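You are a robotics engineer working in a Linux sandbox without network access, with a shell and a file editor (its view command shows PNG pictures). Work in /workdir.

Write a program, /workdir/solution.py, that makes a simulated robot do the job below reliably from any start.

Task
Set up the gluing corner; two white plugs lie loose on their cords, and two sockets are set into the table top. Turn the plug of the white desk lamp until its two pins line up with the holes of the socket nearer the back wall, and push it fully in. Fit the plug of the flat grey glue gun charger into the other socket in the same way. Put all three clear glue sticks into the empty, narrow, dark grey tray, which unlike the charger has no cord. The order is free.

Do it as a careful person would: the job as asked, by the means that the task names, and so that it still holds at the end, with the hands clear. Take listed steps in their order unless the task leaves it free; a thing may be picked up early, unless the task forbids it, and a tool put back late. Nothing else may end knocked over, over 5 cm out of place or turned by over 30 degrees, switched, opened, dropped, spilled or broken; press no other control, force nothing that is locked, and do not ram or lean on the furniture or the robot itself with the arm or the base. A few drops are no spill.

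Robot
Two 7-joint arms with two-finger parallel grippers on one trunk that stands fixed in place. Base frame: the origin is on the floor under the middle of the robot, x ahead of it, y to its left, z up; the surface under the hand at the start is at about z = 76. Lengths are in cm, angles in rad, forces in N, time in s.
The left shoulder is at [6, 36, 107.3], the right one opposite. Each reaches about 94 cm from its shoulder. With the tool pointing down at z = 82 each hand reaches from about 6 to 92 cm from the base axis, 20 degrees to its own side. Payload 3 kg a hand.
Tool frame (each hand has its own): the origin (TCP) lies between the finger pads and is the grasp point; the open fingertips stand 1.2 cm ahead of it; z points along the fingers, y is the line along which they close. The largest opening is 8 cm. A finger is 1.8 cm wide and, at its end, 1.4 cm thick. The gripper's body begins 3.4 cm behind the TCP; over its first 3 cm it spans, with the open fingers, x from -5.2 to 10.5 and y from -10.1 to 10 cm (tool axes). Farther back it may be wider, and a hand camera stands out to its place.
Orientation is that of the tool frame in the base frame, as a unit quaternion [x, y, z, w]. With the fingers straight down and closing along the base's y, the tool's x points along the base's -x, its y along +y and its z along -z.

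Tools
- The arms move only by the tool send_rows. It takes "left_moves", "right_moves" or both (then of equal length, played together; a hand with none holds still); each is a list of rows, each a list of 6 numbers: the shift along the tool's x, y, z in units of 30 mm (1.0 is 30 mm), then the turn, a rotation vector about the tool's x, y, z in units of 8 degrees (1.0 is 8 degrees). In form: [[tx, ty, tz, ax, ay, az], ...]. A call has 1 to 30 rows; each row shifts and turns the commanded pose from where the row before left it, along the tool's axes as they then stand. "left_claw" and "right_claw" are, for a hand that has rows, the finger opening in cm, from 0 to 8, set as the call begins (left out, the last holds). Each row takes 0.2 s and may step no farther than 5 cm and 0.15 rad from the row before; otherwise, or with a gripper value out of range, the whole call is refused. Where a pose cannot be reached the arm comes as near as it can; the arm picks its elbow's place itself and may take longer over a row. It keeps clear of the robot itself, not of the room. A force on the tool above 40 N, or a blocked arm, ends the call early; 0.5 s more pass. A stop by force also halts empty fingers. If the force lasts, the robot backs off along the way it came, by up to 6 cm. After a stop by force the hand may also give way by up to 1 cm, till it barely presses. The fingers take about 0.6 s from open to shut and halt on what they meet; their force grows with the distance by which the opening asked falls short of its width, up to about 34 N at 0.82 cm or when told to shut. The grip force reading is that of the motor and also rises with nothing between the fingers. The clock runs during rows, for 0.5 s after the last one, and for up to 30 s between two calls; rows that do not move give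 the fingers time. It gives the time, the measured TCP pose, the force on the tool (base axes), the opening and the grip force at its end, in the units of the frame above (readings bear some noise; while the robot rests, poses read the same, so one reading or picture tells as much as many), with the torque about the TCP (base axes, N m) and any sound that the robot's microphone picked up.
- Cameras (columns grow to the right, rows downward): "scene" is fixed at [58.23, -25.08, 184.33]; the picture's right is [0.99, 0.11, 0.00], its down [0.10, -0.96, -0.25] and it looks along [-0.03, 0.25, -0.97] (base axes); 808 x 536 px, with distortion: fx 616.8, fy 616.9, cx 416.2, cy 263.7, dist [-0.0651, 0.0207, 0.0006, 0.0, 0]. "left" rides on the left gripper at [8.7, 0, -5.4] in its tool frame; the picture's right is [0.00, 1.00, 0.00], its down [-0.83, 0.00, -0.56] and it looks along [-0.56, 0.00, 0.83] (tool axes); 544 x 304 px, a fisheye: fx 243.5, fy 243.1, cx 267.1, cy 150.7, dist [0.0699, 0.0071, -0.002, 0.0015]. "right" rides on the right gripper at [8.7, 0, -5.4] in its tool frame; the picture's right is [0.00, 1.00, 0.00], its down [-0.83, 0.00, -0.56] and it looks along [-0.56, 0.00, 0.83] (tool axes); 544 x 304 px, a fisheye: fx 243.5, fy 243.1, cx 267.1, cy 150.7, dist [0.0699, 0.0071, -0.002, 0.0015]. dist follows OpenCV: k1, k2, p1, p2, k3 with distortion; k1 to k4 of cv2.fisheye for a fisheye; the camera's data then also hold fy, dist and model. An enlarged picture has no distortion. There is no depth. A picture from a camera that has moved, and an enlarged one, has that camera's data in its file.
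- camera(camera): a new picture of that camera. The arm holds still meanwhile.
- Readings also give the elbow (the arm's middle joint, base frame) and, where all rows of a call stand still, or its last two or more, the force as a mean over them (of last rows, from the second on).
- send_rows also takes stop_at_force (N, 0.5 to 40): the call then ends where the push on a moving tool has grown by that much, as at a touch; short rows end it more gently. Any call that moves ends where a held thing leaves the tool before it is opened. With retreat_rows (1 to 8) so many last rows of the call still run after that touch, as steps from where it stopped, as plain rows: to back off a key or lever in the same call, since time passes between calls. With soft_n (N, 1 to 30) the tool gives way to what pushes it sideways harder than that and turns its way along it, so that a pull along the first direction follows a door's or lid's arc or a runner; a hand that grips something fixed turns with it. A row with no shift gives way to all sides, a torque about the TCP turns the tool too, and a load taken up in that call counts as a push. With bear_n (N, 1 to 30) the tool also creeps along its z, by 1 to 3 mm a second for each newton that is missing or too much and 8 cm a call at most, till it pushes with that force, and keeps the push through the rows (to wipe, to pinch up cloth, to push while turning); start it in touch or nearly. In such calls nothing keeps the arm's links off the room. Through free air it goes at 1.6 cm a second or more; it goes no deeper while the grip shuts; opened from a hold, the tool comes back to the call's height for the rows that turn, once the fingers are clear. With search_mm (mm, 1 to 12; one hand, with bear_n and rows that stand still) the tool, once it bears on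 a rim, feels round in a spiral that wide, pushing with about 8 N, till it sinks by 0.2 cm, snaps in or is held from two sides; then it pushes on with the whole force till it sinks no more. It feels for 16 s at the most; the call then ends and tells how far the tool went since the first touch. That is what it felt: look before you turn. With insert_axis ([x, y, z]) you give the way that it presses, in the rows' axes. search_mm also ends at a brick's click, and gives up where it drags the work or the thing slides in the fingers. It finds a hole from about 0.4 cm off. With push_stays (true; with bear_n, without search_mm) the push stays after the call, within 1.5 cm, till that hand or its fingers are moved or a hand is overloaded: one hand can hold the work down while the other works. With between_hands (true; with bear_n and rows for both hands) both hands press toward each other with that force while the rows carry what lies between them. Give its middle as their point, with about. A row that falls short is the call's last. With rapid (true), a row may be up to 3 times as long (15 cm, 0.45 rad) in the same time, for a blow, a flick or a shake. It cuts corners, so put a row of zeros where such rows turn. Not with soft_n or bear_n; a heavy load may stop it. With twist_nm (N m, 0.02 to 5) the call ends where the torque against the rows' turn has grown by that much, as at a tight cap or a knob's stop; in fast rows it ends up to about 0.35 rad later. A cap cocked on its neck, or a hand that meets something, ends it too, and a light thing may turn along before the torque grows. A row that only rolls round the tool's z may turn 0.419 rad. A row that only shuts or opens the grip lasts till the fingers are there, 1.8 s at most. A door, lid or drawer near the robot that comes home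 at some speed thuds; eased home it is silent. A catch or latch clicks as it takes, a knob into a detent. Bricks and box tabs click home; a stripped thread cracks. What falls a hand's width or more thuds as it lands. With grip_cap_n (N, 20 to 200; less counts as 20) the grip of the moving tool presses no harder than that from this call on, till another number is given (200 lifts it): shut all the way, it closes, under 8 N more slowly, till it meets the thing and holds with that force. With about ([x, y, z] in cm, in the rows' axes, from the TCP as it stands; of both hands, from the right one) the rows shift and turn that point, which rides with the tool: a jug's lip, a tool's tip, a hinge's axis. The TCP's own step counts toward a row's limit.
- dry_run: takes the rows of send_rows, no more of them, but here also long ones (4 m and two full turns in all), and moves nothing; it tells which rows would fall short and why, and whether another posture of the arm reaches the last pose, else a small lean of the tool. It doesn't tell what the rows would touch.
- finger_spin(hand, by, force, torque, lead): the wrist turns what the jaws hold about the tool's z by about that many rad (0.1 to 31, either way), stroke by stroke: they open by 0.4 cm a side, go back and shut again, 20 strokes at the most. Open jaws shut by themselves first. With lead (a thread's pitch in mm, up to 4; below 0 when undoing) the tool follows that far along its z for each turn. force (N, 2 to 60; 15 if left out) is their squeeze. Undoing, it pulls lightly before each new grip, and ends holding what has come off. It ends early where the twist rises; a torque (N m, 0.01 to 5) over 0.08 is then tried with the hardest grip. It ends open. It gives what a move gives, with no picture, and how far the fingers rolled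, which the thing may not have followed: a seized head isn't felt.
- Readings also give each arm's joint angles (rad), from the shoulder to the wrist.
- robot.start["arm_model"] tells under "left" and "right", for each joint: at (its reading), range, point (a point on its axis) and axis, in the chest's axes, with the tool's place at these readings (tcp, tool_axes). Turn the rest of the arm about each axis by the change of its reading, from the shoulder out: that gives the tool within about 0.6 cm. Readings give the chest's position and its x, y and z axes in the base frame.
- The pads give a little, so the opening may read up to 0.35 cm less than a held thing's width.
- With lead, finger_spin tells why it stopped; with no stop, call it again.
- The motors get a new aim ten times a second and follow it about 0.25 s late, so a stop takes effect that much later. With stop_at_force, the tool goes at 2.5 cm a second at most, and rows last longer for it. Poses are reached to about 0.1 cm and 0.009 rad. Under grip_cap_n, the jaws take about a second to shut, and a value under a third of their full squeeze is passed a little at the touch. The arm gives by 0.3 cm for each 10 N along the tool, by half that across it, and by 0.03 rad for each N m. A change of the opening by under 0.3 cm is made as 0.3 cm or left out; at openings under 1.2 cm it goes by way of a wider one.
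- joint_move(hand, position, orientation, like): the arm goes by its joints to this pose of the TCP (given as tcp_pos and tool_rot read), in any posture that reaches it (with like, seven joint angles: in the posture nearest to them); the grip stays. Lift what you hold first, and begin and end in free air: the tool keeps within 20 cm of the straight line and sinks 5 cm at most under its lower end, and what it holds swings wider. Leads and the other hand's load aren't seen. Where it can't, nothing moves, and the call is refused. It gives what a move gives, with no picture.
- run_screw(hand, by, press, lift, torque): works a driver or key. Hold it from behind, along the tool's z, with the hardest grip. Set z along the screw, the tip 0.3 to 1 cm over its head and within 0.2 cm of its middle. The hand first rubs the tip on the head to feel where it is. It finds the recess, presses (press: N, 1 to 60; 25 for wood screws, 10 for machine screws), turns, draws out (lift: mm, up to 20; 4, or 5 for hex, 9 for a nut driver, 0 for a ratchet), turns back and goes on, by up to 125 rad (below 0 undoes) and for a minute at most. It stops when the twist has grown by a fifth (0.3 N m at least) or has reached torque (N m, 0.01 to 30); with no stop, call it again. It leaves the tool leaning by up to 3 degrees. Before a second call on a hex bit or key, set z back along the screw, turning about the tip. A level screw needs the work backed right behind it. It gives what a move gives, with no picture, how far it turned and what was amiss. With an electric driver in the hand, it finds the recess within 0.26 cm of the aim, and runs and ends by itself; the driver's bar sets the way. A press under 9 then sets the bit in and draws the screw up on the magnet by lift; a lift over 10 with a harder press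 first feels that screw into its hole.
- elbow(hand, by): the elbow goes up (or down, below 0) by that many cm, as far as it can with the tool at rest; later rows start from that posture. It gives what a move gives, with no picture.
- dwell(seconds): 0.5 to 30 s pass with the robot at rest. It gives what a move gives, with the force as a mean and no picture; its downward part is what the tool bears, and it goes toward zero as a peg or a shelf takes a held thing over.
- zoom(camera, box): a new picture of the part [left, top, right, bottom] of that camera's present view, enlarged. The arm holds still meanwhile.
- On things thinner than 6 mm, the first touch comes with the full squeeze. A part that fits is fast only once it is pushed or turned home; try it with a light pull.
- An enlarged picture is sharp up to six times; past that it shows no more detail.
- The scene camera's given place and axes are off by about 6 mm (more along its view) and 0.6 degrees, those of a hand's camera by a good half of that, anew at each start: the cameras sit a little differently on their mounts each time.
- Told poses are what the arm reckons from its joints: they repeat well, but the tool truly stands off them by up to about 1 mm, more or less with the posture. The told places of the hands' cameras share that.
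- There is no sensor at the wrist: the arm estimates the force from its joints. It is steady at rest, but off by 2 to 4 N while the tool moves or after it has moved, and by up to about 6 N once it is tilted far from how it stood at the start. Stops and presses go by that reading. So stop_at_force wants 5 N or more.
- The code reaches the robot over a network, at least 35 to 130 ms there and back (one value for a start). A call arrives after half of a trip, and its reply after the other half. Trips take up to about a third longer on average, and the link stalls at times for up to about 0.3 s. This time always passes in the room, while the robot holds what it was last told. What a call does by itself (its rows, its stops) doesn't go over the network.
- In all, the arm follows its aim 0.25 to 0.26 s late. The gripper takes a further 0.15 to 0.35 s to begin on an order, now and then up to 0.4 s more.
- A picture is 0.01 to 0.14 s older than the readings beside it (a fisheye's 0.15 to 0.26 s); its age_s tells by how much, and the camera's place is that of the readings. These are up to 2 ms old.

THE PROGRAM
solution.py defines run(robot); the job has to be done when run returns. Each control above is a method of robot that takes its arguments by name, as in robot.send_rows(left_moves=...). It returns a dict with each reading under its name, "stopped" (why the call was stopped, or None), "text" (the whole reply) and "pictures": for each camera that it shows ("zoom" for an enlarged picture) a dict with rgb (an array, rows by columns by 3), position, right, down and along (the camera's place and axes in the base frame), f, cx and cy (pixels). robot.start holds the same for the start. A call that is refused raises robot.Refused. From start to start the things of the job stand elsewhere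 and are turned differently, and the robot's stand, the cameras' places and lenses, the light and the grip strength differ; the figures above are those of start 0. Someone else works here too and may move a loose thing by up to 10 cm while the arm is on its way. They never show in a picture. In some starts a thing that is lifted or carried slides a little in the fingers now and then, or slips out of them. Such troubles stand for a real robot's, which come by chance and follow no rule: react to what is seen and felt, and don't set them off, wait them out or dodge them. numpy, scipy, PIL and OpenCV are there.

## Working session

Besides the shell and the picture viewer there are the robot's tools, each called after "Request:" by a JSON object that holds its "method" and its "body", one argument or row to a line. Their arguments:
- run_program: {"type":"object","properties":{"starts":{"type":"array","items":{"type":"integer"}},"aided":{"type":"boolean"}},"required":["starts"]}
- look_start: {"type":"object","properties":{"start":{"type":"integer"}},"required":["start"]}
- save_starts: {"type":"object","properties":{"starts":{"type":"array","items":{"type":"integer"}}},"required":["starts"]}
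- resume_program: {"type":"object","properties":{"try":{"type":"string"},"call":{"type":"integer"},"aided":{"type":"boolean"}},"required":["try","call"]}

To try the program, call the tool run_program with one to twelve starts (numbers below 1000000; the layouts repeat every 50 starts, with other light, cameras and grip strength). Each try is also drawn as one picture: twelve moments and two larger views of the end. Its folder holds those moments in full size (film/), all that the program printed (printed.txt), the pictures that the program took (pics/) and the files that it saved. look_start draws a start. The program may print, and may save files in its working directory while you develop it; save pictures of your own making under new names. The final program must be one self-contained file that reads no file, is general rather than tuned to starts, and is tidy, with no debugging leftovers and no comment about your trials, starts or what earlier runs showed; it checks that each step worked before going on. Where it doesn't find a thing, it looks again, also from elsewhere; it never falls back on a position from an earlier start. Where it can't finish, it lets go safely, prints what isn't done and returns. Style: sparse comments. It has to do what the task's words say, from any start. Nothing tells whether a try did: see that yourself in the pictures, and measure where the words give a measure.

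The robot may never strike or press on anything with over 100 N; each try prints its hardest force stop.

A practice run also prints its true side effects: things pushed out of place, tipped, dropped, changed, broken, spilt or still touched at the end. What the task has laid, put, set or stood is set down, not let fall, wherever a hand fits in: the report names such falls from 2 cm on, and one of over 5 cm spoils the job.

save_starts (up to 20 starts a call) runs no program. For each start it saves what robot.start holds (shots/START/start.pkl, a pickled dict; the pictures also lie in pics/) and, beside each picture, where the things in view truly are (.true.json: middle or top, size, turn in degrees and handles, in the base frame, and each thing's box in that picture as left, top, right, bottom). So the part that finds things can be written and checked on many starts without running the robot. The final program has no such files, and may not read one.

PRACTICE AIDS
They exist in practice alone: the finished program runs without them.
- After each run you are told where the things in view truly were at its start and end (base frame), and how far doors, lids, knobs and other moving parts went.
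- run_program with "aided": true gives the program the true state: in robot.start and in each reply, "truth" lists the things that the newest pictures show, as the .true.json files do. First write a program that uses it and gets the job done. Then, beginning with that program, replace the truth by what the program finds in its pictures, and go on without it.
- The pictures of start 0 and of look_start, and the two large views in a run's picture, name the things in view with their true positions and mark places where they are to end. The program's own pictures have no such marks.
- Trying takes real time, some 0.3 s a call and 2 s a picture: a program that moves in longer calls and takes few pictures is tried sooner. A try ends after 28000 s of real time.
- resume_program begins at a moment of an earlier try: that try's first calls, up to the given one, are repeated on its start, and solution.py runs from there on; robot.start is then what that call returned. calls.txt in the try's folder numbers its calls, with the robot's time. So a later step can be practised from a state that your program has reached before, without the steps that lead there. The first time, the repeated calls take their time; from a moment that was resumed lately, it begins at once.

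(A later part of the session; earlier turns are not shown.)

```bash
cd /workdir && cat src/i_scene.py
```

```text
# ---------------------------------------------------------------- the scene

PLUGS = ("lamp", "charger")
OTHER = dict(zip(PLUGS, PLUGS[::-1]))
CABINET_Z = TABLE_Z + 12


class Survey(list):
    """Pictures from one camera, to which a closer one is added where they show a place badly."""

    def __init__(self, camera, views):
        super().__init__(views)
        self.camera = camera

    def showing(self, point, radius, detail=0.1):
        def margin(view):
            px = view.project(point)
            return min(np.minimum(px, view.size - px).min() * view.pixel(point), radius)
        view = max(self, key=lambda view: margin(view) - 20 * view.pixel(point))
        if margin(view) < min(radius, margin(self[0]) - 1) or view.pixel(point) > detail:
            if margin(self[0]) > 0 and self.camera:
                view = self.camera.zoom(point, radius)
                self.append(view)
        return view


def flat_gap(pose, half, points):
    """Level distance of points from a thing's footprint."""
    return box_distance(((points - pose.centre) @ yawed(pose.yaw))[..., :2], half[:2])


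Ending = collections.namedtuple("Ending", "seat cost start turn via low")


def apart(thing, others):
    return all(norm((thing.centre - other.centre)[:2]) > 2.5 for other in others)


def lead(name, device, view):
    """Where a cord is seen to leave its device, and which way."""
    outlet = device.world(OUTLET[name])
    return view.at_height(outlet, CORD_Z), outlet - device.centre


def snag(seat, lines):
    """The cost of cords that run close by a seated plug or under it, the more the farther forward."""
    x, y, _ = np.moveaxis(seat.local(lines), -1, 0)
    forward = np.minimum(y, 5 - y) + 2.3 - 4 * np.maximum(np.abs(x) - PLUG_HALF[0], 0)
    return 20 * np.clip(1 - flat_gap(seat, PLUG_HALF, lines).min(1) / 2, 0, 1) ** 2 + 3 * forward.max(1, initial=0)


def best_of(things, least):
    return max((thing for thing in things if thing.score > least), key=lambda thing: thing.score, default=None)


class Scene:
    """What is known of the table: its frame lies at the far socket, x toward the wall."""

    def __init__(self, table):
        self.place(table)
        self.tray = None
        self.devices, self.plugs, self.cords, self.sticks = {}, {}, {}, []
        self.homes, self.mirages, self.jams = {}, [], []
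        self.unlit, self.told_apart = None, False

    def place(self, table):
        self.table = table
        self.sockets = {"lamp": table, "charger": Pose(table.world([-SOCKET_SPACING, 0, 0]), table.frame)}

    def seated(self, name):
        return name in self.homes and self.plugs.get(name) is self.homes[name]

    def moved(self, name, plug):
        """Notes where a hand left a plug; the light charger follows its cord and has to be found anew."""
        self.plugs[name] = self.homes.get(name, plug)
        if name == "charger":
            self.devices.pop(name, None)

    def area(self):
        """Points spread over the part of the table where the work lies."""
        u, v = np.meshgrid(np.arange(-76, 9, 2.0), np.arange(-12, 63, 2.0))
        return self.table.world(np.stack([u, v, 0 * u], -1)[(u < -24) | (v < 35)])

    def on_table(self, points, margin):
        u, v, _ = np.moveaxis(self.table.local(points), -1, 0)
        return (u > -72 - margin) & (u < 7.5 + margin) & (v > -8 - margin) & ((u < -22) | (v < 35))

    def outlet(self, name):
        return self.devices[name].world(OUTLET[name]) if name in self.devices else None

    def charger_gap(self, points):
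        return flat_gap(self.devices["charger"], CHARGER_HALF, points).min() if "charger" in self.devices else np.inf

    def cord_gap(self, name, points, stages=1):
        """Level distance of points from a cord and its plug, taken at so many stages of the way to the socket."""
        if name not in self.plugs:
            return np.full(points.shape[:-1], np.inf)
        line = np.concatenate([np.linspace(self.plugs[name].centre, self.sockets[name].centre, stages), self.cords[name]])
        return cKDTree(line[:, :2]).query(points[..., :2])[0]

    def tangled(self, name):
        return self.cord_gap(OTHER[name], np.array([self.plugs[name].centre, *self.cords[name]])).min() < 1

    def blocks(self, *without):
        table = self.table
        blocks = [Block(table, (8.5, -100, -5), (30, 100, 100)),
                  Block(table, (-37, -100, -50), (10, -14.5, 12)),
                  Block(table, (-9, -50, 0), (9, -19, 40)),
                  Block(table, (-16, 37, -1), (8, 75, 13)),
                  Block(table, (-59.4, 59, -1), (-53.7, 72, 12.2)),
                  Block(table, (-58.4, 55.6, 6.5), (-54.7, 60, 12.2), 1.5)]
        blocks += [Block(socket, (-4.2, -4.2, -1), (4.2, 4.2, 0)) for socket in self.sockets.values()]
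        if "lamp" in self.devices:
            lamp = self.devices["lamp"]
            blocks += [Block(lamp, (-8, -8, 0), (8, 8, 3.0), 8), Block(lamp, (-1.6, -1.6, 0), (1.6, 1.6, 42), 1.6),
                       Block(lamp, (-3, -32, 33), (12, 3, 45))]
        if "charger" in self.devices and "charger" not in without:
            blocks.append(Block(self.devices["charger"], -CHARGER_HALF, CHARGER_HALF + [0, 0, 0.3]))
        if self.tray and "tray" not in without:
            blocks.append(Block(self.tray, -TRAY_HALF, TRAY_HALF))
        return blocks + [Block(plug, (-1.8, -2.8, -3), PLUG_HALF, 0.5) for name, plug in self.plugs.items()
                         if name + " plug" not in without]

    def floor(self, points):
        """The height of what a plug would stand on at these places."""
        plates = np.min([flat_gap(socket, PLATE_HALF, points) for socket in self.sockets.values()], 0)
        return np.where(plates < 0, PLATE_Z, TABLE_Z)

    def doubt(self, thing):
        """How often a closer look has shown nothing at this thing's place."""
        return sum(norm((thing.centre - place)[:2]) < 2.5 for place in self.mirages)

    def vacant(self, blocks, point, radius):
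        point = np.r_[point[:2], TABLE_Z + 0.5]
        return self.on_table(point, -radius) and min(block.distance(point) for block in blocks) > radius

    def read_boxes(self, views):
        """Finds the tray and the charger; one that is hidden now keeps its last place."""
        top = table_view(views, self.table, TABLE_Z + 1, 0.2)
        trays, chargers = [], []
        for box in box_candidates(top, self.on_table(top.grid(), 2))[:4]:
            view = views.showing(box.centre, 8)
            trays.append(fit_tray(view, box, (1, 1)))
            chargers.append(fit_charger(view, box))
            trays[-1].score += box.score + 0.5 * box.dark - 1.5 * max(chargers[-1].score - 0.4, 0)
            chargers[-1].score += box.score
        note("boxes", [t.score for t in trays], [c.score for c in chargers])  # dbg
        self.tray = best_of(trays, 1.3) or self.tray
        charger = best_of([box for box in chargers if not self.tray or norm(box.centre - self.tray.centre) > 6], 0.95)
        if charger:
            self.devices["charger"] = charger

    def read_lamp(self, views):
        lamps = []
        for floor, across in ((TABLE_Z, (-14, 45)), (CABINET_Z, (-45, -10))):
            lamps += lamp_candidates(table_view(views, self.table, floor + 2, 0.2, (-50, 9), across))
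        note("lamps", [(self.table.local(l.centre).round(1).tolist(), round(np.degrees(bearing(self.table.frame.T @ l.frame[:, 0]))), l.score) for l in lamps])  # dbg
        lamp, known = best_of(lamps, 0.62), self.devices.get("lamp")
        if lamp and not (known and norm(lamp.centre - known.centre) < 0.5):
            self.devices["lamp"] = lamp

    def glow(self, view):
        """How much brighter the table has become under the lamp's head; not a number if that is out of sight."""
        u, v = np.meshgrid(np.arange(-70, 8, 2.0), np.arange(-8, 90, 2.0))
        points = self.table.world(np.stack([u, v, 0 * u], -1))
        points = points[view.shows(points)]
        share = (1 + (norm(points - self.devices["lamp"].world([5, -25, 0])) / 35) ** 2) ** -2
        change = sample(view.log_grey(2) - self.unlit.log_grey(2), view.project(points))
        near, far = share >= np.percentile(share, 88), share <= np.median(share)
        expected, seen = (np.median(values[near]) - np.median(values[far]) for values in (share, change))
        return seen / expected if expected > 0.08 else np.nan

    def read_light(self, view):
        """The lamp shines once its plug is in a socket, which shows whether the first plug was rightly named."""
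        self.unlit = self.unlit or view
        if len(self.homes) != 1 or self.told_apart or "lamp" not in self.devices:
            return
        glow, self.told_apart = self.glow(view), True
        note("glow", glow)  # dbg
        loose = "lamp" not in self.plugs or norm((self.plugs["lamp"].centre - self.table.centre)[:2]) > 2
        if glow < 0.08 if "lamp" in self.homes else glow > 0.25 and loose:
            note("SETBACK swapped")  # dbg
            self.plugs = {OTHER[name]: plug for name, plug in self.plugs.items()}
            self.homes.clear()

    def plugs_in(self, views):
        """What looks like a plug in these pictures; a seated one is given its seat's pose."""
        for name, socket in self.sockets.items():
            if name in self.homes and views[0].shows(socket.centre, 20):
                if fit_plugged(views.showing(socket.centre, 5), socket).score < 0.22:
                    del self.homes[name]
        found = list(self.homes.values())
        found += [plug for plug in self.plugs.values() if plug not in found and not views[0].shows(plug.centre)]
        top, fits = table_view(views, self.table, TABLE_Z + 3.3, 0.12, (-62, 9), (-14, 38)), []
        guesses = plug_candidates(top, self.on_table(top.grid(), 3))
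        for guess in guesses + [Pose(plug.centre, plug.frame, 0.55) for plug in self.plugs.values()]:
            if apart(guess, found + [plug for plug in fits if plug.score > 0.75]):
                plug = fit_plug(views.showing(guess.centre, 4), guess.centre, 0.8, self)
                if plug.score > 0.25:
                    fits.append(Pose(plug.centre, plug.frame, plug.score + 0.5 * guess.score - 0.15 * self.doubt(plug)))
        for plug in sorted(fits, key=lambda plug: -plug.score):
            if apart(plug, found) and (len(found) < 2 or plug.score > found[1].score - 0.15):
                found.append(plug)
        return found

    def tracer(self, views, plugs, taken=()):
        """A function that follows cords through these pictures, shunning the points that another cord has taken."""
        top = table_view(views, self.table, CORD_Z, 0.08, (-66, 9), (-14, 40))
        grid, maps = top.grid(), cord_maps(top)
        covered = ~(self.on_table(grid, -0.5) & top.seen)
        if "charger" in self.devices:
            covered |= flat_gap(self.devices["charger"], CHARGER_HALF, grid) < 0.4
        for plug in plugs:
            covered |= flat_gap(plug, PLUG_HALF, views[0].at_height(grid, plug.centre[2])) < 0.6
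        if len(taken):
            maps[:, cKDTree(taken).query(grid, distance_upper_bound=1)[0] < 0.4] *= 0.2
        return functools.partial(trace_cord, top, maps, covered)

    def caught_strand(self, name, plug, views):
        """The part of a cord that comes out from under its own plug."""
        rim, ways = rectangle(PLUG_HALF + 0.5, 0.3)
        front = rim[:, 1] > -PLUG_HALF[1]
        steps = self.tracer(views, [plug])(plug.world(rim[front]), ways[front] @ plug.frame.T, 15)
        return cord_to(steps, self.outlet(name), 8, 15)[1]

    def cord_path(self, name, steps, view):
        outlet, length = self.outlet(name), CORD_LENGTH[name]
        if outlet is None:
            return -10.0, np.zeros((0, 3))
        return cord_to(steps, view.at_height(outlet, CORD_Z), length - 1.5, length)

    def read_plugs(self, views):
        """Finds the plugs and tells them apart by following their cords."""
        found = self.plugs_in(views)
        trace = self.tracer(views, found)
        if "charger" in self.devices:
            ways = [self.devices["charger"].carrying(Pose([0, 0, 0], yawed(turn))) for turn in (0, np.pi)]
            front, back = (trace(*lead("charger", way, views[0]), 4)[-1][2].max() for way in ways)
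            self.devices["charger"] = ways[int(back > front + 1.5)]
        options = {name: [(-21.0, None, None)] for name in PLUGS}
        for plug in found:
            steps = trace(plug.world(SLEEVE_END), -plug.frame[:, 1], 25)
            for name in PLUGS:
                score, path = self.cord_path(name, steps, views[0])
                score = max(score, -15) + 35 * (min(plug.score, 0.9) - 0.82) - 5 * max(self.drag(name, plug) - 5, 0)
                if plug is self.homes.get(name):
                    score = 100.0
                elif name in self.plugs:
                    strayed = norm((plug.centre - self.plugs[name].centre)[:2])
                    score += (20 if self.told_apart else 5) * max(1 - strayed / 10, 0) / (1 + self.doubt(plug))
                options[name].append((score, plug, path))
        note("plugs", [(self.table.local(p.centre)[:2].round().tolist(), round(p.score, 2), round(a[0], 1), round(b[0], 1), len(a[2]) / 2, len(b[2]) / 2) for p, a, b in zip(found, options["lamp"][1:], options["charger"][1:])])  # dbg
        pair = max((pair for pair in itertools.product(*options.values())
                    if pair[0][1] is None or pair[0][1] is not pair[1][1]), key=lambda pair: pair[0][0] + pair[1][0])
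        self.plugs, self.cords = {}, {}
        for (_, plug, path), name in sorted(zip(pair, PLUGS), key=lambda choice: -choice[0][0]):
            if plug and self.cords:
                steps = self.tracer(views, found, *self.cords.values())(plug.world(SLEEVE_END), -plug.frame[:, 1], 25)
                _, path = self.cord_path(name, steps, views[0])
            if plug:
                self.plugs[name], self.cords[name] = plug, path

    def cord(self, name):
        """The model of a plug's cord; where its device is unknown, the cord is taken to run straight."""
        plug = self.plugs[name]
        device = self.devices.get(name) or Pose(plug.world([0, -CORD_LENGTH[name] - 8, 0]), plug.frame @ yawed(np.pi / 2))
        return Cord(name, plug, self.cords[name], device, FRICTION[name] + 0.05 * self.tangled(name))

    def upset(self, name, cord, trail):
        """The cost of where a cord drags or pushes its device on these ways."""
        joints = cord.joints(trail)
        device = joints[:, :, -1]
        moved = norm(device - device[0]).max(0)
        if name not in self.devices or name == "lamp":
            return (name in self.devices) * 3 * np.maximum(moved - 0.5, 0)
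        discs = device[:, :, None] + (joints[:, :, -2] - device)[:, :, None] * np.array([[-0.45], [0], [0.45]])
        sink = lambda gaps, room: np.maximum(room - gaps.min(-1), 0)
        cost = 0.12 * moved
        for block in self.blocks(name, name + " plug"):
            depth = sink(block.distance(discs), CHARGER_HALF[1])
            cost += 2.5 * (depth.max(0) - depth[0])
        inset = self.table.local(device)[..., 1] + 8
        for room, weight in ((11, 1.2), (6, 6.0)):
            cost += weight * np.maximum(min(inset[0, 0], room) - inset.min(0), 0)
        crept = cord.joints(cord.relax(trail[-1], cord.HELD, 0.3 * cord.friction))[:, -1]
        cost += 2.5 * np.clip(-self.table.local(crept)[:, 1], 0, 12)
        wanted = [(self.sockets[name].centre, 2.5)]
        if not self.seated("lamp") and "lamp" in self.plugs:
            swept = sink(norm((joints[:, :, -8:-1] - self.plugs["lamp"].centre)[..., :2]), 4.5)
            cost += 4 * (swept.max(0) - swept[0])
            wanted += [(self.sockets["lamp"].centre, 2.5), (self.plugs["lamp"].centre, 1.0)]
            wanted += [(point, 0.15) for point in self.cords["lamp"][::6]]
        return cost + sum(weight * sink(norm((discs[-1] - place)[..., :2]), 8) for place, weight in wanted)

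    def clutter(self, name, cord, trail, seat):
        """The cost of where a cord comes to lie on these ways to a seat."""
        joints, other = cord.joints(trail[-1]), OTHER[name]
        line = np.concatenate(np.linspace(joints[:, 2:-2], joints[:, 3:-1], 3, endpoint=False), 1)
        costs = 1.5 * cord.strain(trail[-1]) + snag(seat, line) + 8 * np.maximum(np.abs(cord.winding(trail)) - 2.8, 0)
        for jammed, device in self.jams:
            if norm(jammed.world(SLEEVE_END) - seat.world(SLEEVE_END)) < 3:
                costs += 25 * np.clip(1.2 - norm((joints[:, -1] - device)[:, :2]) / 15, 0.2, 1)
        if self.seated(other):
            return costs + 15 * (self.tangled(name) and seat.local(self.sockets[other].centre)[1] > 0)
        costs += 3 * np.clip(1 - flat_gap(self.sockets[other], PLUG_HALF, line).min(1) / 2, 0, 1) ** 2
        return costs + 15 * np.clip(1 - self.cord_gap(other, line, 20).min(1) / 4, 0, 1)

    def hops(self, name, cord, trail):
        """Extra heights that take the charger's cord over the lamp's plug, or let a folded cord drop clear of the pins."""
        if name == "lamp" and cord.folded:
            span = norm((self.plugs[name].world(SLEEVE_END) - self.outlet(name))[:2])
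            return [[np.clip(np.sqrt(max(CORD_LENGTH[name] ** 2 - span ** 2, 0)) - 7.5, 0, 6), 6]]
        if name == "lamp" or "lamp" not in self.plugs:
            return np.zeros((trail.shape[1], 2))
        gaps = norm((cord.joints(trail) - self.plugs["lamp"].centre)[..., :2]).min(2)
        return np.outer(self.tangled(name) * (gaps.min(0) < np.minimum(gaps[0] - 1, 2)), [7.5, 0])

    def endings(self, name, shoulder):
        """The ways to seat a plug, straight or by a detour, rated by where its cord and its device come to lie."""
        plug, socket, cord = self.plugs[name], self.sockets[name], self.cord(name)
        blocks, endings = self.blocks(name + " plug", "charger"), []
        places = [socket.world(far * heading(k * np.pi / 6)) for far in (7, 13, 19, 25, 32) for k in range(12)]
        places = [place for place in places if self.vacant(blocks, place, 3.5) and norm((place - shoulder)[:2]) < 81]
        places.insert(0, (plug.centre + socket.centre) / 2)
        vias = [(x, y, ahead) for ahead in (0, -1, 1, -2, 2) for x, y, _ in places]
        vias = np.array(vias if name == "charger" else vias[:1])
        globals()["DEBUG"] = cord, [], []  # dbg
        for quarter in (np.pi / 2, -np.pi / 2):
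            for way in goals_at(plug, Pose(socket.world(SEATED), socket.frame @ yawed(quarter))):
                legs = vias - [*plug.centre[:2], -way.turn / 2], [*socket.centre[:2], way.turn / 2] - vias
                trail = cord.carry(*legs)
                swing = np.ptp(np.broadcast_arrays(0, legs[0][:, 2], way.turn), axis=0)
                detour = sum(norm(leg[:, :2]) for leg in legs) - norm(sum(legs)[:, :2])
                costs = self.upset(name, cord, trail) + self.clutter(name, cord, trail, way) + np.abs(vias[:, 2])
                costs += 0.05 * swing ** 2 + 6 * np.maximum(swing - 3.5, 0) + 0.1 * detour + 2 * (detour > 0.01)
                courses = np.c_[np.r_[[DIRECT[:3]], vias[1:]], self.hops(name, cord, trail)]
                if courses[0, 4]:
                    courses[0, 2] = 0.3 * way.turn
                low = name == "lamp" and quarter < 0 and (cord.folded or costs[0] > 5)
                DEBUG[1].append(trail), DEBUG[2].append(costs)  # dbg
                note("ending", round(np.degrees(way.turn)), costs[0], costs.min(), self.table.local(vias[costs.argmin()])[:2], courses[costs.argmin(), 2:]) if costs.min() < 40 else 0  # dbg
                endings += [Ending(Pose(way.centre, way.frame, 1.0), costs[k] - 5 * low, plug, way.turn, courses[k], low)
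                            for k in {0, costs[:len(places)].argmin(), costs.argmin()}]
        least = min(ending.cost for ending in endings)
        return [ending._replace(cost=ending.cost - least) for ending in endings if ending.cost < least + 35]

    def drag(self, name, plug):
        """How far the cord would have to drag its device for the plug to stand at this pose."""
        outlet = self.outlet(name)
        return 0.0 if outlet is None else max(norm(plug.world([0, -5.3, 0]) - outlet) + 2.5 - CORD_LENGTH[name], 0)

    def bare(self, points):
        """Where nothing known lies on the table."""
        free = self.on_table(points, 1.0)
        things = [(self.tray, TRAY_HALF), (self.devices.get("charger"), CHARGER_HALF)]
        things += [(plug, PLUG_HALF + 1) for plug in self.plugs.values()]
        things += [(socket, PLATE_HALF) for socket in self.sockets.values()]
        for thing, half in things:
            if thing:
                free &= flat_gap(thing, half, points) > 0.7
        if "lamp" in self.devices:
            free &= norm((points - self.devices["lamp"].centre)[..., :2]) > 9.5
        cords = np.concatenate([np.zeros((1, 3)), *self.cords.values()])
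        return free & (cKDTree(cords[:, :2]).query(points[..., :2], distance_upper_bound=2)[0] > 1.2)

    def sticks_in(self, top, views, count, known=()):
        """Likely sticks lying in a top view, the surest first."""
        sticks = []
        for guess in (*known, *stick_candidates(top, self.bare(top.grid()), np.radians(np.arange(0, 180, 2.5)), count)):
            stick = fit_stick(views.showing(guess.centre, 7), guess)
            line = stick.world(np.outer(np.arange(-4, 5), [1, 0, 0]))
            stick.score *= min(guess.score / 0.55, 1) * min(self.bare(line).mean() + 0.35, 1) * 0.7 ** self.doubt(stick)
            if any(box and flat_gap(box, TRAY_HALF, line).max() < 2.4 for box in (self.tray, self.devices.get("charger"))):
                stick.score *= 0.5
            sticks.append(stick)
        note("sticks", [(self.table.local(s.centre)[:2].round(1).tolist(), round(float(s.score), 2)) for s in sticks])  # dbg
        return sorted((stick for stick in sticks if stick.score > 0.45), key=lambda stick: -stick.score)

    def read_sticks(self, views, least):
        top = table_view(views, self.table, TABLE_Z + STICK_RADIUS, 0.1, (-76, -24), (-12, 64))
        self.sticks = [stick for stick in self.sticks_in(top, views, 8) if stick.score > least]
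```

```bash
cd /workdir && sed -n 305,490p src/j_job.py
```

```text
        """Puts back what a hand still holds, and lifts the hands off the table."""
        if self.load:
            self.put_back()
        self.load = None
        for arm in self.rig.arms:
            if arm.pose.centre[2] < TABLE_Z + 8:
                arm.withdraw()

    # -- plugs

    def plug_goals(self, endings, plug):
        """The ways for a plug into its socket: upright, a little aslant, or pivoted at the plate's edge first."""
        outward, across, _ = self.scene.table.frame.T
        goals = []
        for ending in endings:
            seat, cost, turn = ending.seat, ending.cost, ending.turn - wrap(plug.yaw - ending.start.yaw)

            def pitched(pitch, pins):
                frame = rot(-across * pitch) @ seat.frame
                return Pose(pins - frame @ PIN_ENDS, frame)

            edge = seat.centre - SEATED + self.scene.table.frame @ AT_EDGE
            goals += [Goal(pitched(pitch, seat.world(PIN_ENDS + short * UP)), cost + 20 * (abs(pitch) + short), turn, ending)
                      for pitch in (0, -0.09, 0.09) for short in (0, 0.6)]
            goals += [Goal(pitched(pitch, edge), cost + 5, turn, ending, facing)
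                      for facing in (outward, -outward) for pitch in (0, 0.25, 0.5)]
        return goals

    def handier_goals(self, arm, blocks, name, endings, plug):
        """Places near a plug where it can be grasped squarely even after its cord has sprung back, or else nearer ones."""
        scene, cord, frame = self.scene, self.scene.cord(name), righted(plug, np.pi).frame
        shifts = [np.zeros(3)] + [far * heading(way) for far in (3, 6, 9, 12) for way in np.arange(8) * np.pi / 4]
        moves = np.array([shift + turn * UP for shift in shifts for turn in np.radians(np.arange(-90, 91, 30))
                          if scene.vacant(blocks, plug.centre + shift, 3.0)])
        if not len(moves):
            return []

        def standing(move, frame):
            return Pose(np.r_[plug.centre[:2] + move[:2], TABLE_Z + rest_height(frame)], yawed(move[2]) @ frame)

        def cost_from(move):
            pose = standing(move, frame)
            return pairings(arm, blocks, PLUG, pose, self.plug_goals(endings, pose))[2].min(initial=np.inf)

        trail = cord.carry(moves)
        lasting = cord.ends(cord.relax(trail[-1], FRICTION["plug"], cord.friction))[:, 0] - cord.ends(cord.rest)[:, 0]
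        efforts = norm(moves * [0.3, 0.3, 1]) + scene.upset(name, cord, trail) + 8 + 3 * self.fetches[name]
        efforts += 0.1 * (norm(plug.centre + moves - scene.sockets[name].centre) - 12)
        efforts += [4 * (name == "lamp") * scene.drag(name, standing(move, frame)) for move in moves]
        out = (plug.centre - arm.chain.shoulder)[:2]
        gains = norm(out) - np.maximum(norm(out + lasting[:, :2]), EASY_REACH)
        costs = {k: efforts[k] + 24 - 1.5 * gains[k] for k in np.argsort(efforts - 1.5 * gains)[:8] if gains[k] > 1.5}
        handy = ((k, cost_from(lasting[k])) for k in np.argsort(efforts))
        for k, cost in itertools.islice(((k, cost) for k, cost in handy if cost < BLOCKED), 24):
            costs[k] = efforts[k] + (cost + min(cost_from(moves[k]), cost + 16)) / 2
        frames = [frame] + [righted(plug, most).frame for most in (0, 0.5, 0.8, 1.1) if most + 0.15 < abs(roll_of(plug))]
        return [Goal(standing(moves[k], frame), cost + 12 * abs(frame[2, 0]), moves[k, 2])
                for k, cost in costs.items() for frame in frames]

    def plan_plug(self, blocks, name, endings, plug):
        arms = self.rig.arms[:1]
        skews = np.radians([0, -11, 11, -22, 22])
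        plan = plan_move(arms, blocks, self.handlings[name], plug, self.plug_goals(endings, plug), skews)
        if plan and plan.cost < 22:
            return plan
        goals = self.handier_goals(arms[0], blocks, name, endings, plug)
        handling = PLUG_FALLEN if abs(roll_of(plug)) > 0.45 else PLUG_CORNERS
        return goals and plan_move(arms, blocks, handling, plug, goals, limit=plan.cost if plan else BLOCKED) or plan

    def pull_cord(self, path, blocks, goals_for, heights):
        """Pinches a cord somewhere along a path, at the first of these heights where it runs, and pulls it to a goal."""
        arm, best = self.rig.arms[0], None
        for k in range(1, len(path) - 1):
            bit = Pose(path[k] + 1.5 * UP, yawed(bearing(path[k + 1] - path[k - 1])))
            goals = goals_for(k * CORD_STEP, bit)
            plan = goals and plan_move([arm], blocks, CORD, bit, goals, limit=best.cost if best else BLOCKED)
            if plan:
                best, tool = plan, bit.carrying(plan.grasp)
        if not best:
            raise Setback("the cord cannot be reached")
        note("tug", self.scene.table.local(tool.centre), self.scene.table.local(best.goal.centre), best.cost, np.degrees(tool.tilt), np.degrees(best.goal.turn))  # dbg
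        self.travel(arm, tool.raised(HOVER), CORD.opening)
        for height in heights:
            arm.grip(CORD.opening)
            arm.go(tool.centre + height * UP, pace=0.4, stop_at_force=10)
            arm.grip(0)
            arm.camera.picture(); note("pinch", height, arm.gap)  # dbg
            if arm.gap > 0.2:
                goal, way = plan_carry(arm, blocks, CORD, best.grasp, [best.goal])
                if goal:
                    arm.follow(way, pace=0.4, stop_at_force=12)
                arm.go(np.r_[arm.pose.centre[:2], CORD_Z + 0.5], pace=0.4, stop_at_force=10)
                arm.camera.picture(); note("tugged", arm.gap)  # dbg
                break
        arm.grip(CORD.release)
        arm.withdraw()
        arm.camera.picture()  # dbg

    def draw_nearer(self, name, blocks):
        """Draws a plug that the fingers cannot take nearer by its cord."""
        scene = self.scene
        path, outlet = scene.cords[name], scene.outlet(name)
        out = (scene.plugs[name].centre - self.rig.arms[0].chain.shoulder) * [1, 1, 0]
        shifts = [far * heading(way) for far in (4, 7, 10) for way in np.arange(16) * np.pi / 8]

        def goals_for(along, bit):
            slack = len(path) * CORD_STEP - along - 1.5
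            return [Goal(Pose(bit.centre + shift, bit.frame), 12 + 0.4 * along + norm(out + shift) - norm(out), 0.0)
                    for shift in shifts if norm(out + shift) < norm(out) - 2
                    and scene.vacant(blocks, bit.centre + shift, 1.5)
                    and (outlet is None or norm(bit.centre + shift - outlet) < slack)]

        self.pull_cord(path[:-11], blocks, goals_for, (2.5, 0.8, -0.8))

    def free_cord(self, name, seat):
        """Draws a cord out from under its plug and lays it behind the plate, whose edge then holds it back."""
        path = self.scene.caught_strand(name, seat, self.survey())[:12]
        self.scene.plugs[name] = seat.raised(0.6)
        self.scene.jams.append((seat, self.scene.devices.get(name, seat).centre))
        bend, way = seat.world([0, -5, 0]), seat.frame @ unit([np.sign(seat.local(path[0])[0]), -0.35, 0])
        note("strand", seat.local(path[::3])[:, :2])  # dbg
        if not self.scene.on_table(bend + CORD_LENGTH[name] * way, 0):
            raise Setback("the plug stands on its cord")

        def goals_for(along, bit):
            pivot = np.r_[bend[:2], bit.centre[2]]
            length, turn = norm(bit.centre - pivot), wrap(bearing(way) - bit.yaw)
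            via = np.r_[(pivot + length * unit(way + unit(bit.centre - pivot)))[:2], 0, 0, 0]
            return [Goal(Pose(pivot + length * way, yawed(share * turn) @ bit.frame), along + 2 - 2 * share,
                         share * turn, via=via) for share in (0, 0.5, 1)]

        self.pull_cord(path, self.scene.blocks("charger"), goals_for, (-0.2, -1.0))

    def connect(self, name):
        """Takes a plug to its socket and pushes it home, or else to a place from where that can be done."""
        scene, socket, own = self.scene, self.scene.sockets[name], [name + " plug"]
        if name == "charger" and scene.charger_gap(socket.centre) < 5:
            own.append("charger")
        blocks, endings = scene.blocks(*own), scene.endings(name, self.rig.arms[0].chain.shoulder)
        take = functools.partial(self.take, choose=functools.partial(self.plan_plug, blocks, name, endings),
                                 look=self.look_at_plug, without=own)
        plan = take(righted(scene.plugs[name])) or take(self.inspect(scene.plugs[name]))
        load = self.load
        self.fetches[name] += not (plan and plan.goal.ending)
        if not plan:
            return self.draw_nearer(name, blocks)
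        try:
            if plan.goal.ending:
                plan.grasp.score += 2
                self.plug_in(name, endings)
            else:
                load.lift()
                self.set_down([plan.goal])
        except Setback:
            if self.load and norm((load.origin.centre - load.arm.chain.shoulder)[:2]) > EASY_REACH + 5:
                self.put_back(self.handier_goals(load.arm, blocks, name, endings, load.origin))
            raise
        finally:
            scene.moved(name, load.pose if self.load else load.left_at)

    def plug_in(self, name, endings):
        arm, load, socket = self.load.arm, self.load, self.scene.sockets[name]
        self.look_at_held_plug()
        if norm(load.held.centre) > 2.2:
            raise Setback("the fingers hold the plug too near its edge")
        load.lift()
        self.look_at_held_plug()
        for _ in range(6):
            goal, path = load.route(self.plug_goals(endings, load.pose))
            seat = goal.ending.seat
            endings = [Ending(seat, 0.0, seat, 0.0, DIRECT, goal.ending.low)]
            note("pivot" if goal.facing.any() else "seat", "tilt", np.degrees(goal.tilt), "via", self.scene.table.local(goal.via[:3])[:2], goal.via[2:])  # dbg
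            if goal.facing.any():
                self.pivot(socket, goal, path)
            elif self.align(socket, goal, path) and self.insert(name, seat):
                return
            else:
                arm.go(arm.pose.centre + 3 * UP, pace=0.3)
                self.look_at_held_plug()
        raise Setback("the pins do not find the holes")

    def pivot(self, socket, goal, path):
        """Turns the plug in the fingers: the plate's edge holds its pins back while the hand moves over them."""
        load, arm = self.load, self.load.arm
        load.carry(path, 2)
        self.look_at_held_plug()
```

```bash
cd /workdir && cat dev/sum.sh dev/sl.sh dev/build.py; ls; ls runs 2>/dev/null | tail -5; df -h . | tail -1
```

```text
#!/bin/bash
# sum.sh BATCH: steps and setbacks of each run
for d in /workdir/runs/$1*; do echo "== $(basename $d): $(grep "STEP\|SETBACK\|\] pivot \|passed its limit\|left the tool\|press lean\|searched" $d/log.txt | sed 's/^\[\([0-9]*\) [0-9]*s\] */\1:/; s/STEP //; s/SETBACK /!/; s/stopped:.*limit at \([0-9]*\) N.*/\1N/; s/stopped:.*left the tool.*/SLIP/; s/pivot tilt.*/pivot/; s/press lean.*/press/' | tr '\n' ' ')"; grep -h "Not done\|Giving\|Error" $d/printed.txt; done
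#!/bin/bash
# sl.sh RUN : short log
f=$(ls -d /workdir/runs/$1*| head -1)/log.txt
grep "STEP\|SETBACK\|\] plan\|\] tug\|\] pinch\|TRUTH craft\|stopped\|leant\|\] pivoted\|\] pressed\|\] end \|plug seen${2:+\|$2}" $f | grep -v "stopped.*touch\|stopped.*stop_at" | sed 's/      TRUTH craft lamp plug/ T/; s/      TRUTH glue gun charger plug/ Tc/; s/stopped: stopped in//; s/(right hand): the force on the tool//; s/ [0-9]*s\]/]/; s/plan right/plan/' | cut -c1-120
import sys,glob
s=''.join(open(f).read() for f in sorted(glob.glob('/workdir/src/*.py')))
if 'final' in sys.argv: s=''.join(l for l in s.splitlines(True) if not l.rstrip().endswith('# dbg'))
else: s+=open('/workdir/dev/dbg.py').read()
if 'nosticks' in sys.argv: s+='STICK_COUNT=0\nScene.read_sticks=lambda *a,**k:None\n'
compile(s,'solution.py','exec')
open('/workdir/solution.py','w').write(s); print(len(s.splitlines()),'lines')
dev
pics
runs
shots
solution.py
src
start0
066_start620
067_start620
068_start620
069_start620
070_start620
/dev/vda        252G  9.0G   73G  11% /
```

```bash
cd /workdir && ls runs | tr '\n' ' ' | cut -c1-3000; echo; dev/sl.sh 063_start620 | grep -v " T " | cut -c1-150 | head -70
```

```text
004_start0 005_start0 006_start0 007_start0 008_start100 008_start101 009_start102 009_start103 009_start104 009_start105 009_start106 009_start107 009_start108 009_start111 009_start118 009_start120 009_start138 009_start143 010_start0 010_start13 011_start13 012_start13 013_start49 014_start0 014_start13 014_start14 014_start8 015_start0 015_start13 015_start24 015_start29 015_start5 015_start8 016_start204 016_start206 016_start209 016_start210 016_start211 016_start212 016_start24 016_start29 016_start5 016_start8 017_start315 017_start316 017_start317 017_start319 017_start321 017_start322 017_start323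 017_start325 017_start326 017_start328 017_start330 017_start331 018_start319 019_start315 019_start316 019_start317 019_start321 019_start322 019_start323 019_start325 019_start326 019_start328 019_start330 019_start331 019_start333 020_start311 021_start334 021_start335 021_start336 021_start337 021_start338 021_start339 021_start340 021_start341 021_start342 021_start343 021_start344 021_start345 022_start443 023_start301 023_start302 023_start303 023_start304 023_start305 023_start306 023_start307 023_start309 023_start320 023_start327 023_start332 023_start348 024_start400 025_start408 025_start410 025_start412 025_start413 025_start414 025_start418 025_start419 025_start424 025_start429 025_start446 025_start447 025_start449 026_start408 027_start309 028_start411 028_start432 029_start432 030_start500 030_start501 031_start302 031_start309 031_start408 031_start418 031_start429 031_start449 032_start449 033_start449 034_start418 035_start309 036_start309 037_start309 038_start309 039_start305 040_start305 041_start356 041_start359 041_start368 041_start370 041_start382 041_start388 041_start391 041_start393 041_start399 042_start305 043_start305 044_start441 045_start405 045_start406 045_start409 045_start420 045_start438 045_start468 045_start482 045_start493 046_start518 046_start538 047_start543 047_start588 048_start588 049_start588 050_start588 051_start505 051_start588 052_start601 052_start602 052_start603 052_start604 052_start607 052_start608 052_start610 052_start611 052_start612 052_start638 053_start613 053_start614 053_start615 053_start616 053_start617 053_start619 053_start621 053_start622 053_start623 053_start624 053_start625 053_start626 054_start627 054_start628 054_start629 054_start630 054_start631 054_start633 054_start634 054_start635 054_start636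 054_start637 054_start639 054_start640 055_start600 055_start606 055_start609 055_start641 055_start642 055_start643 055_start644 055_start645 055_start646 055_start647 055_start648 055_start649 056_start609 057_start609 058_start602 058_start609 058_start636 058_start649 059_start602 060_start605 060_start618 060_start620 060_start632 061_start609 061_start616 061_start618 062_start616 063_start605 063_start616 063_start620 063_start626 064_start605 065_start605 066_start605 066_start620 067_start620 068_start620 069_start620 070_start620 

[19] STEP charger
[19] plan 0.67 grasp [0.00 0.00 0.70] 0.00 skew 0.00 goal [-19.50 -0.00 1.20] turn 61.33
[21] plug seen [-0.08 -0.04 0.14] 0.50 6.13
[21] plan 0.26 grasp [0.00 0.00 0.70] 0.00 skew 0.00 goal [-19.50 -0.00 1.20] turn 61.29
[42] end 1.92 [3.93 -0.09 5.26] True
[55] STEP lamp
[55] plan 7.30 grasp [-0.00 -0.60 0.55] 45.00 skew 11.00 goal [0.00 0.00 1.20] turn 66.86
[57] plug seen [-0.24 0.04 -0.20] 0.52 13.87
[57] plan 6.19 grasp [-0.00 -0.60 0.55] 45.00 skew 11.00 goal [0.00 0.00 1.20] turn 66.54
[72]     row 6  changed by as much as was asked; the commanded pose now l
[84] end 1.35 [22.43 4.13 -2.93] False
[92]     row 9  changed by as much as was asked; the commanded pose now l
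[100] pressed [0.03 -0.02 0.71] False
[114] SETBACK the cord cannot be reached
[123] STEP lamp
[123] plan 36.25 grasp [-0.00 -1.10 0.42] 39.00 skew 0.00 goal [0.00 0.00 1.20] turn 0.51
[125] plug seen [-0.21 0.03 0.41] 0.43 0.00
[125] plan 35.35 grasp [-0.00 -1.10 0.42] 39.00 skew 0.00 goal [0.00 0.00 1.20] turn 0.05
[142]     row 7  changed by as much as was asked; the commanded pose now l
[143]     row 2 (right hand): it sank and bears again, or is held from two sides; the commanded pose is now t
[148] end 0.81 [3.79 1.20 1.78] False
[155]     row 8  changed by as much as was asked; the commanded pose now l
[165] pressed [-0.28 0.22 0.77] False
[179] SETBACK the cord cannot be reached
[188] STEP lamp
[188] plan 27.08 grasp [-0.00 -1.00 0.40] 42.00 skew 0.00 goal [-11.94 0.23 2.20] turn -30.00
[190] plug seen [-0.26 -0.09 0.13] 0.44 0.00
[190] plan 25.90 grasp [-0.00 -1.00 0.40] 42.00 skew 0.00 goal [-8.46 8.54 2.20] turn -30.00
[209] STEP lamp
[209] plan 34.08 grasp [-0.76 0.00 1.78] 25.00 skew 0.00 goal [-12.44 7.45 2.19] turn 30.00
[211] plug seen [-0.08 0.24 0.17] 0.42 36.71
[211] plan 33.44 grasp [-0.19 0.00 0.46] 18.36 skew 0.00 goal [-12.52 7.69 2.19] turn 0.00
[213] plug seen [-0.16 -0.19 -0.04] 0.47 50.09
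[213] plan 33.83 grasp [-0.76 0.00 1.78] 25.00 skew 0.00 goal [-12.68 7.50 2.19] turn 30.00
[233] STEP lamp
[233] plan 11.48 grasp [0.00 0.60 0.55] -30.00 skew 0.00 goal [-0.26 0.00 1.19] turn -156.16
[235] plug seen [-0.40 0.06 0.28] 0.36 32.62
[235] plan 11.02 grasp [0.00 1.10 0.42] -30.00 skew -11.00 goal [-0.26 0.00 1.19] turn -156.51
[245] pivoted [-10.25 -3.82 1.63] [-0.24 -0.25 0.17] lean [15.16 33.68] rel [-3.91 -61.56 -1.87]
[269] end 1.10 [12.38 2.68 0.24] False
[277]     row 9  changed by as much as was asked; the commanded pose now l
[288] pressed [0.25 -0.22 0.67] False
[301] SETBACK the cord cannot be reached
[316] STEP lamp
[316] plan 32.28 grasp [-0.00 -0.57 0.19] 72.00 skew 0.00 goal [-8.54 8.64 1.93] turn -30.00
[318] plug seen [0.16 -0.06 -0.79] 0.46 0.00
[318] plan 32.13 grasp [-0.00 -1.00 0.40] 42.00 skew 0.00 goal [-8.38 8.58 2.20] turn -30.00
[324]     row 3  changed by as much as was asked; the commanded pose now l
[337] STEP lamp
[337] plan 41.01 grasp [-0.28 0.00 0.41] -16.40 skew 0.00 goal [-12.50 7.77 2.20] turn 0.00
[339] plug seen [-0.05 -0.02 0.03] 0.47 50.95
[339] plan 27.07 grasp [-0.19 0.00 0.46] -24.19 skew 0.00 goal [-11.41 3.47 2.20] turn 0.00
[345]     row 3  changed by as much as was asked; the commanded pose now l
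[358] STEP lamp
[358] plan 20.19 grasp [0.00 1.50 0.32] -30.00 skew -22.00 goal [-0.26 0.00 1.19] turn -120.86
[360] plug seen [-0.22 0.23 0.35] 0.37 26.58
[360] plan 31.26 grasp [0.00 0.00 0.40] 0.00 skew 0.00 goal [-11.87 8.85 2.13] turn -90.00
[362] plug seen [0.26 0.28 -0.41] 0.32 18.95
[364] plug seen [-0.07 0.10 0.51] 0.43 21.51
[364] plan 29.97 grasp [0.00 0.00 0.40] 0.00 skew 0.00 goal [-11.73 8.72 2.16] turn -90.00
[366] plug seen [-0.10 0.06 0.02] 0.36 25.15
[366] plan 32.33 grasp [0.85 0.53 0.40] 0.00 skew 0.00 goal [-11.67 14.78 2.12] turn -90.00
[386] STEP lamp
[386] plan 16.50 grasp [0.00 1.50 0.32] -30.00 skew 0.00 goal [-0.26 0.00 1.19] turn -101.85
[388] plug seen [-0.18 0.33 0.26] 0.38 18.79
[388] plan 14.46 grasp [0.00 1.50 0.32] -30.00 skew 0.00 goal [-0.26 0.00 1.19] turn -100.79
[395]     row 5 (right hand): the held thing left the tool; the commanded pose is now the measured one
[395] SETBACK the thing slipped out
[411] STEP lamp
[411] plan 11.60 grasp [0.00 0.60 0.55] -30.00 skew -11.00 goal [-0.26 0.00 1.19] turn -115.99
```

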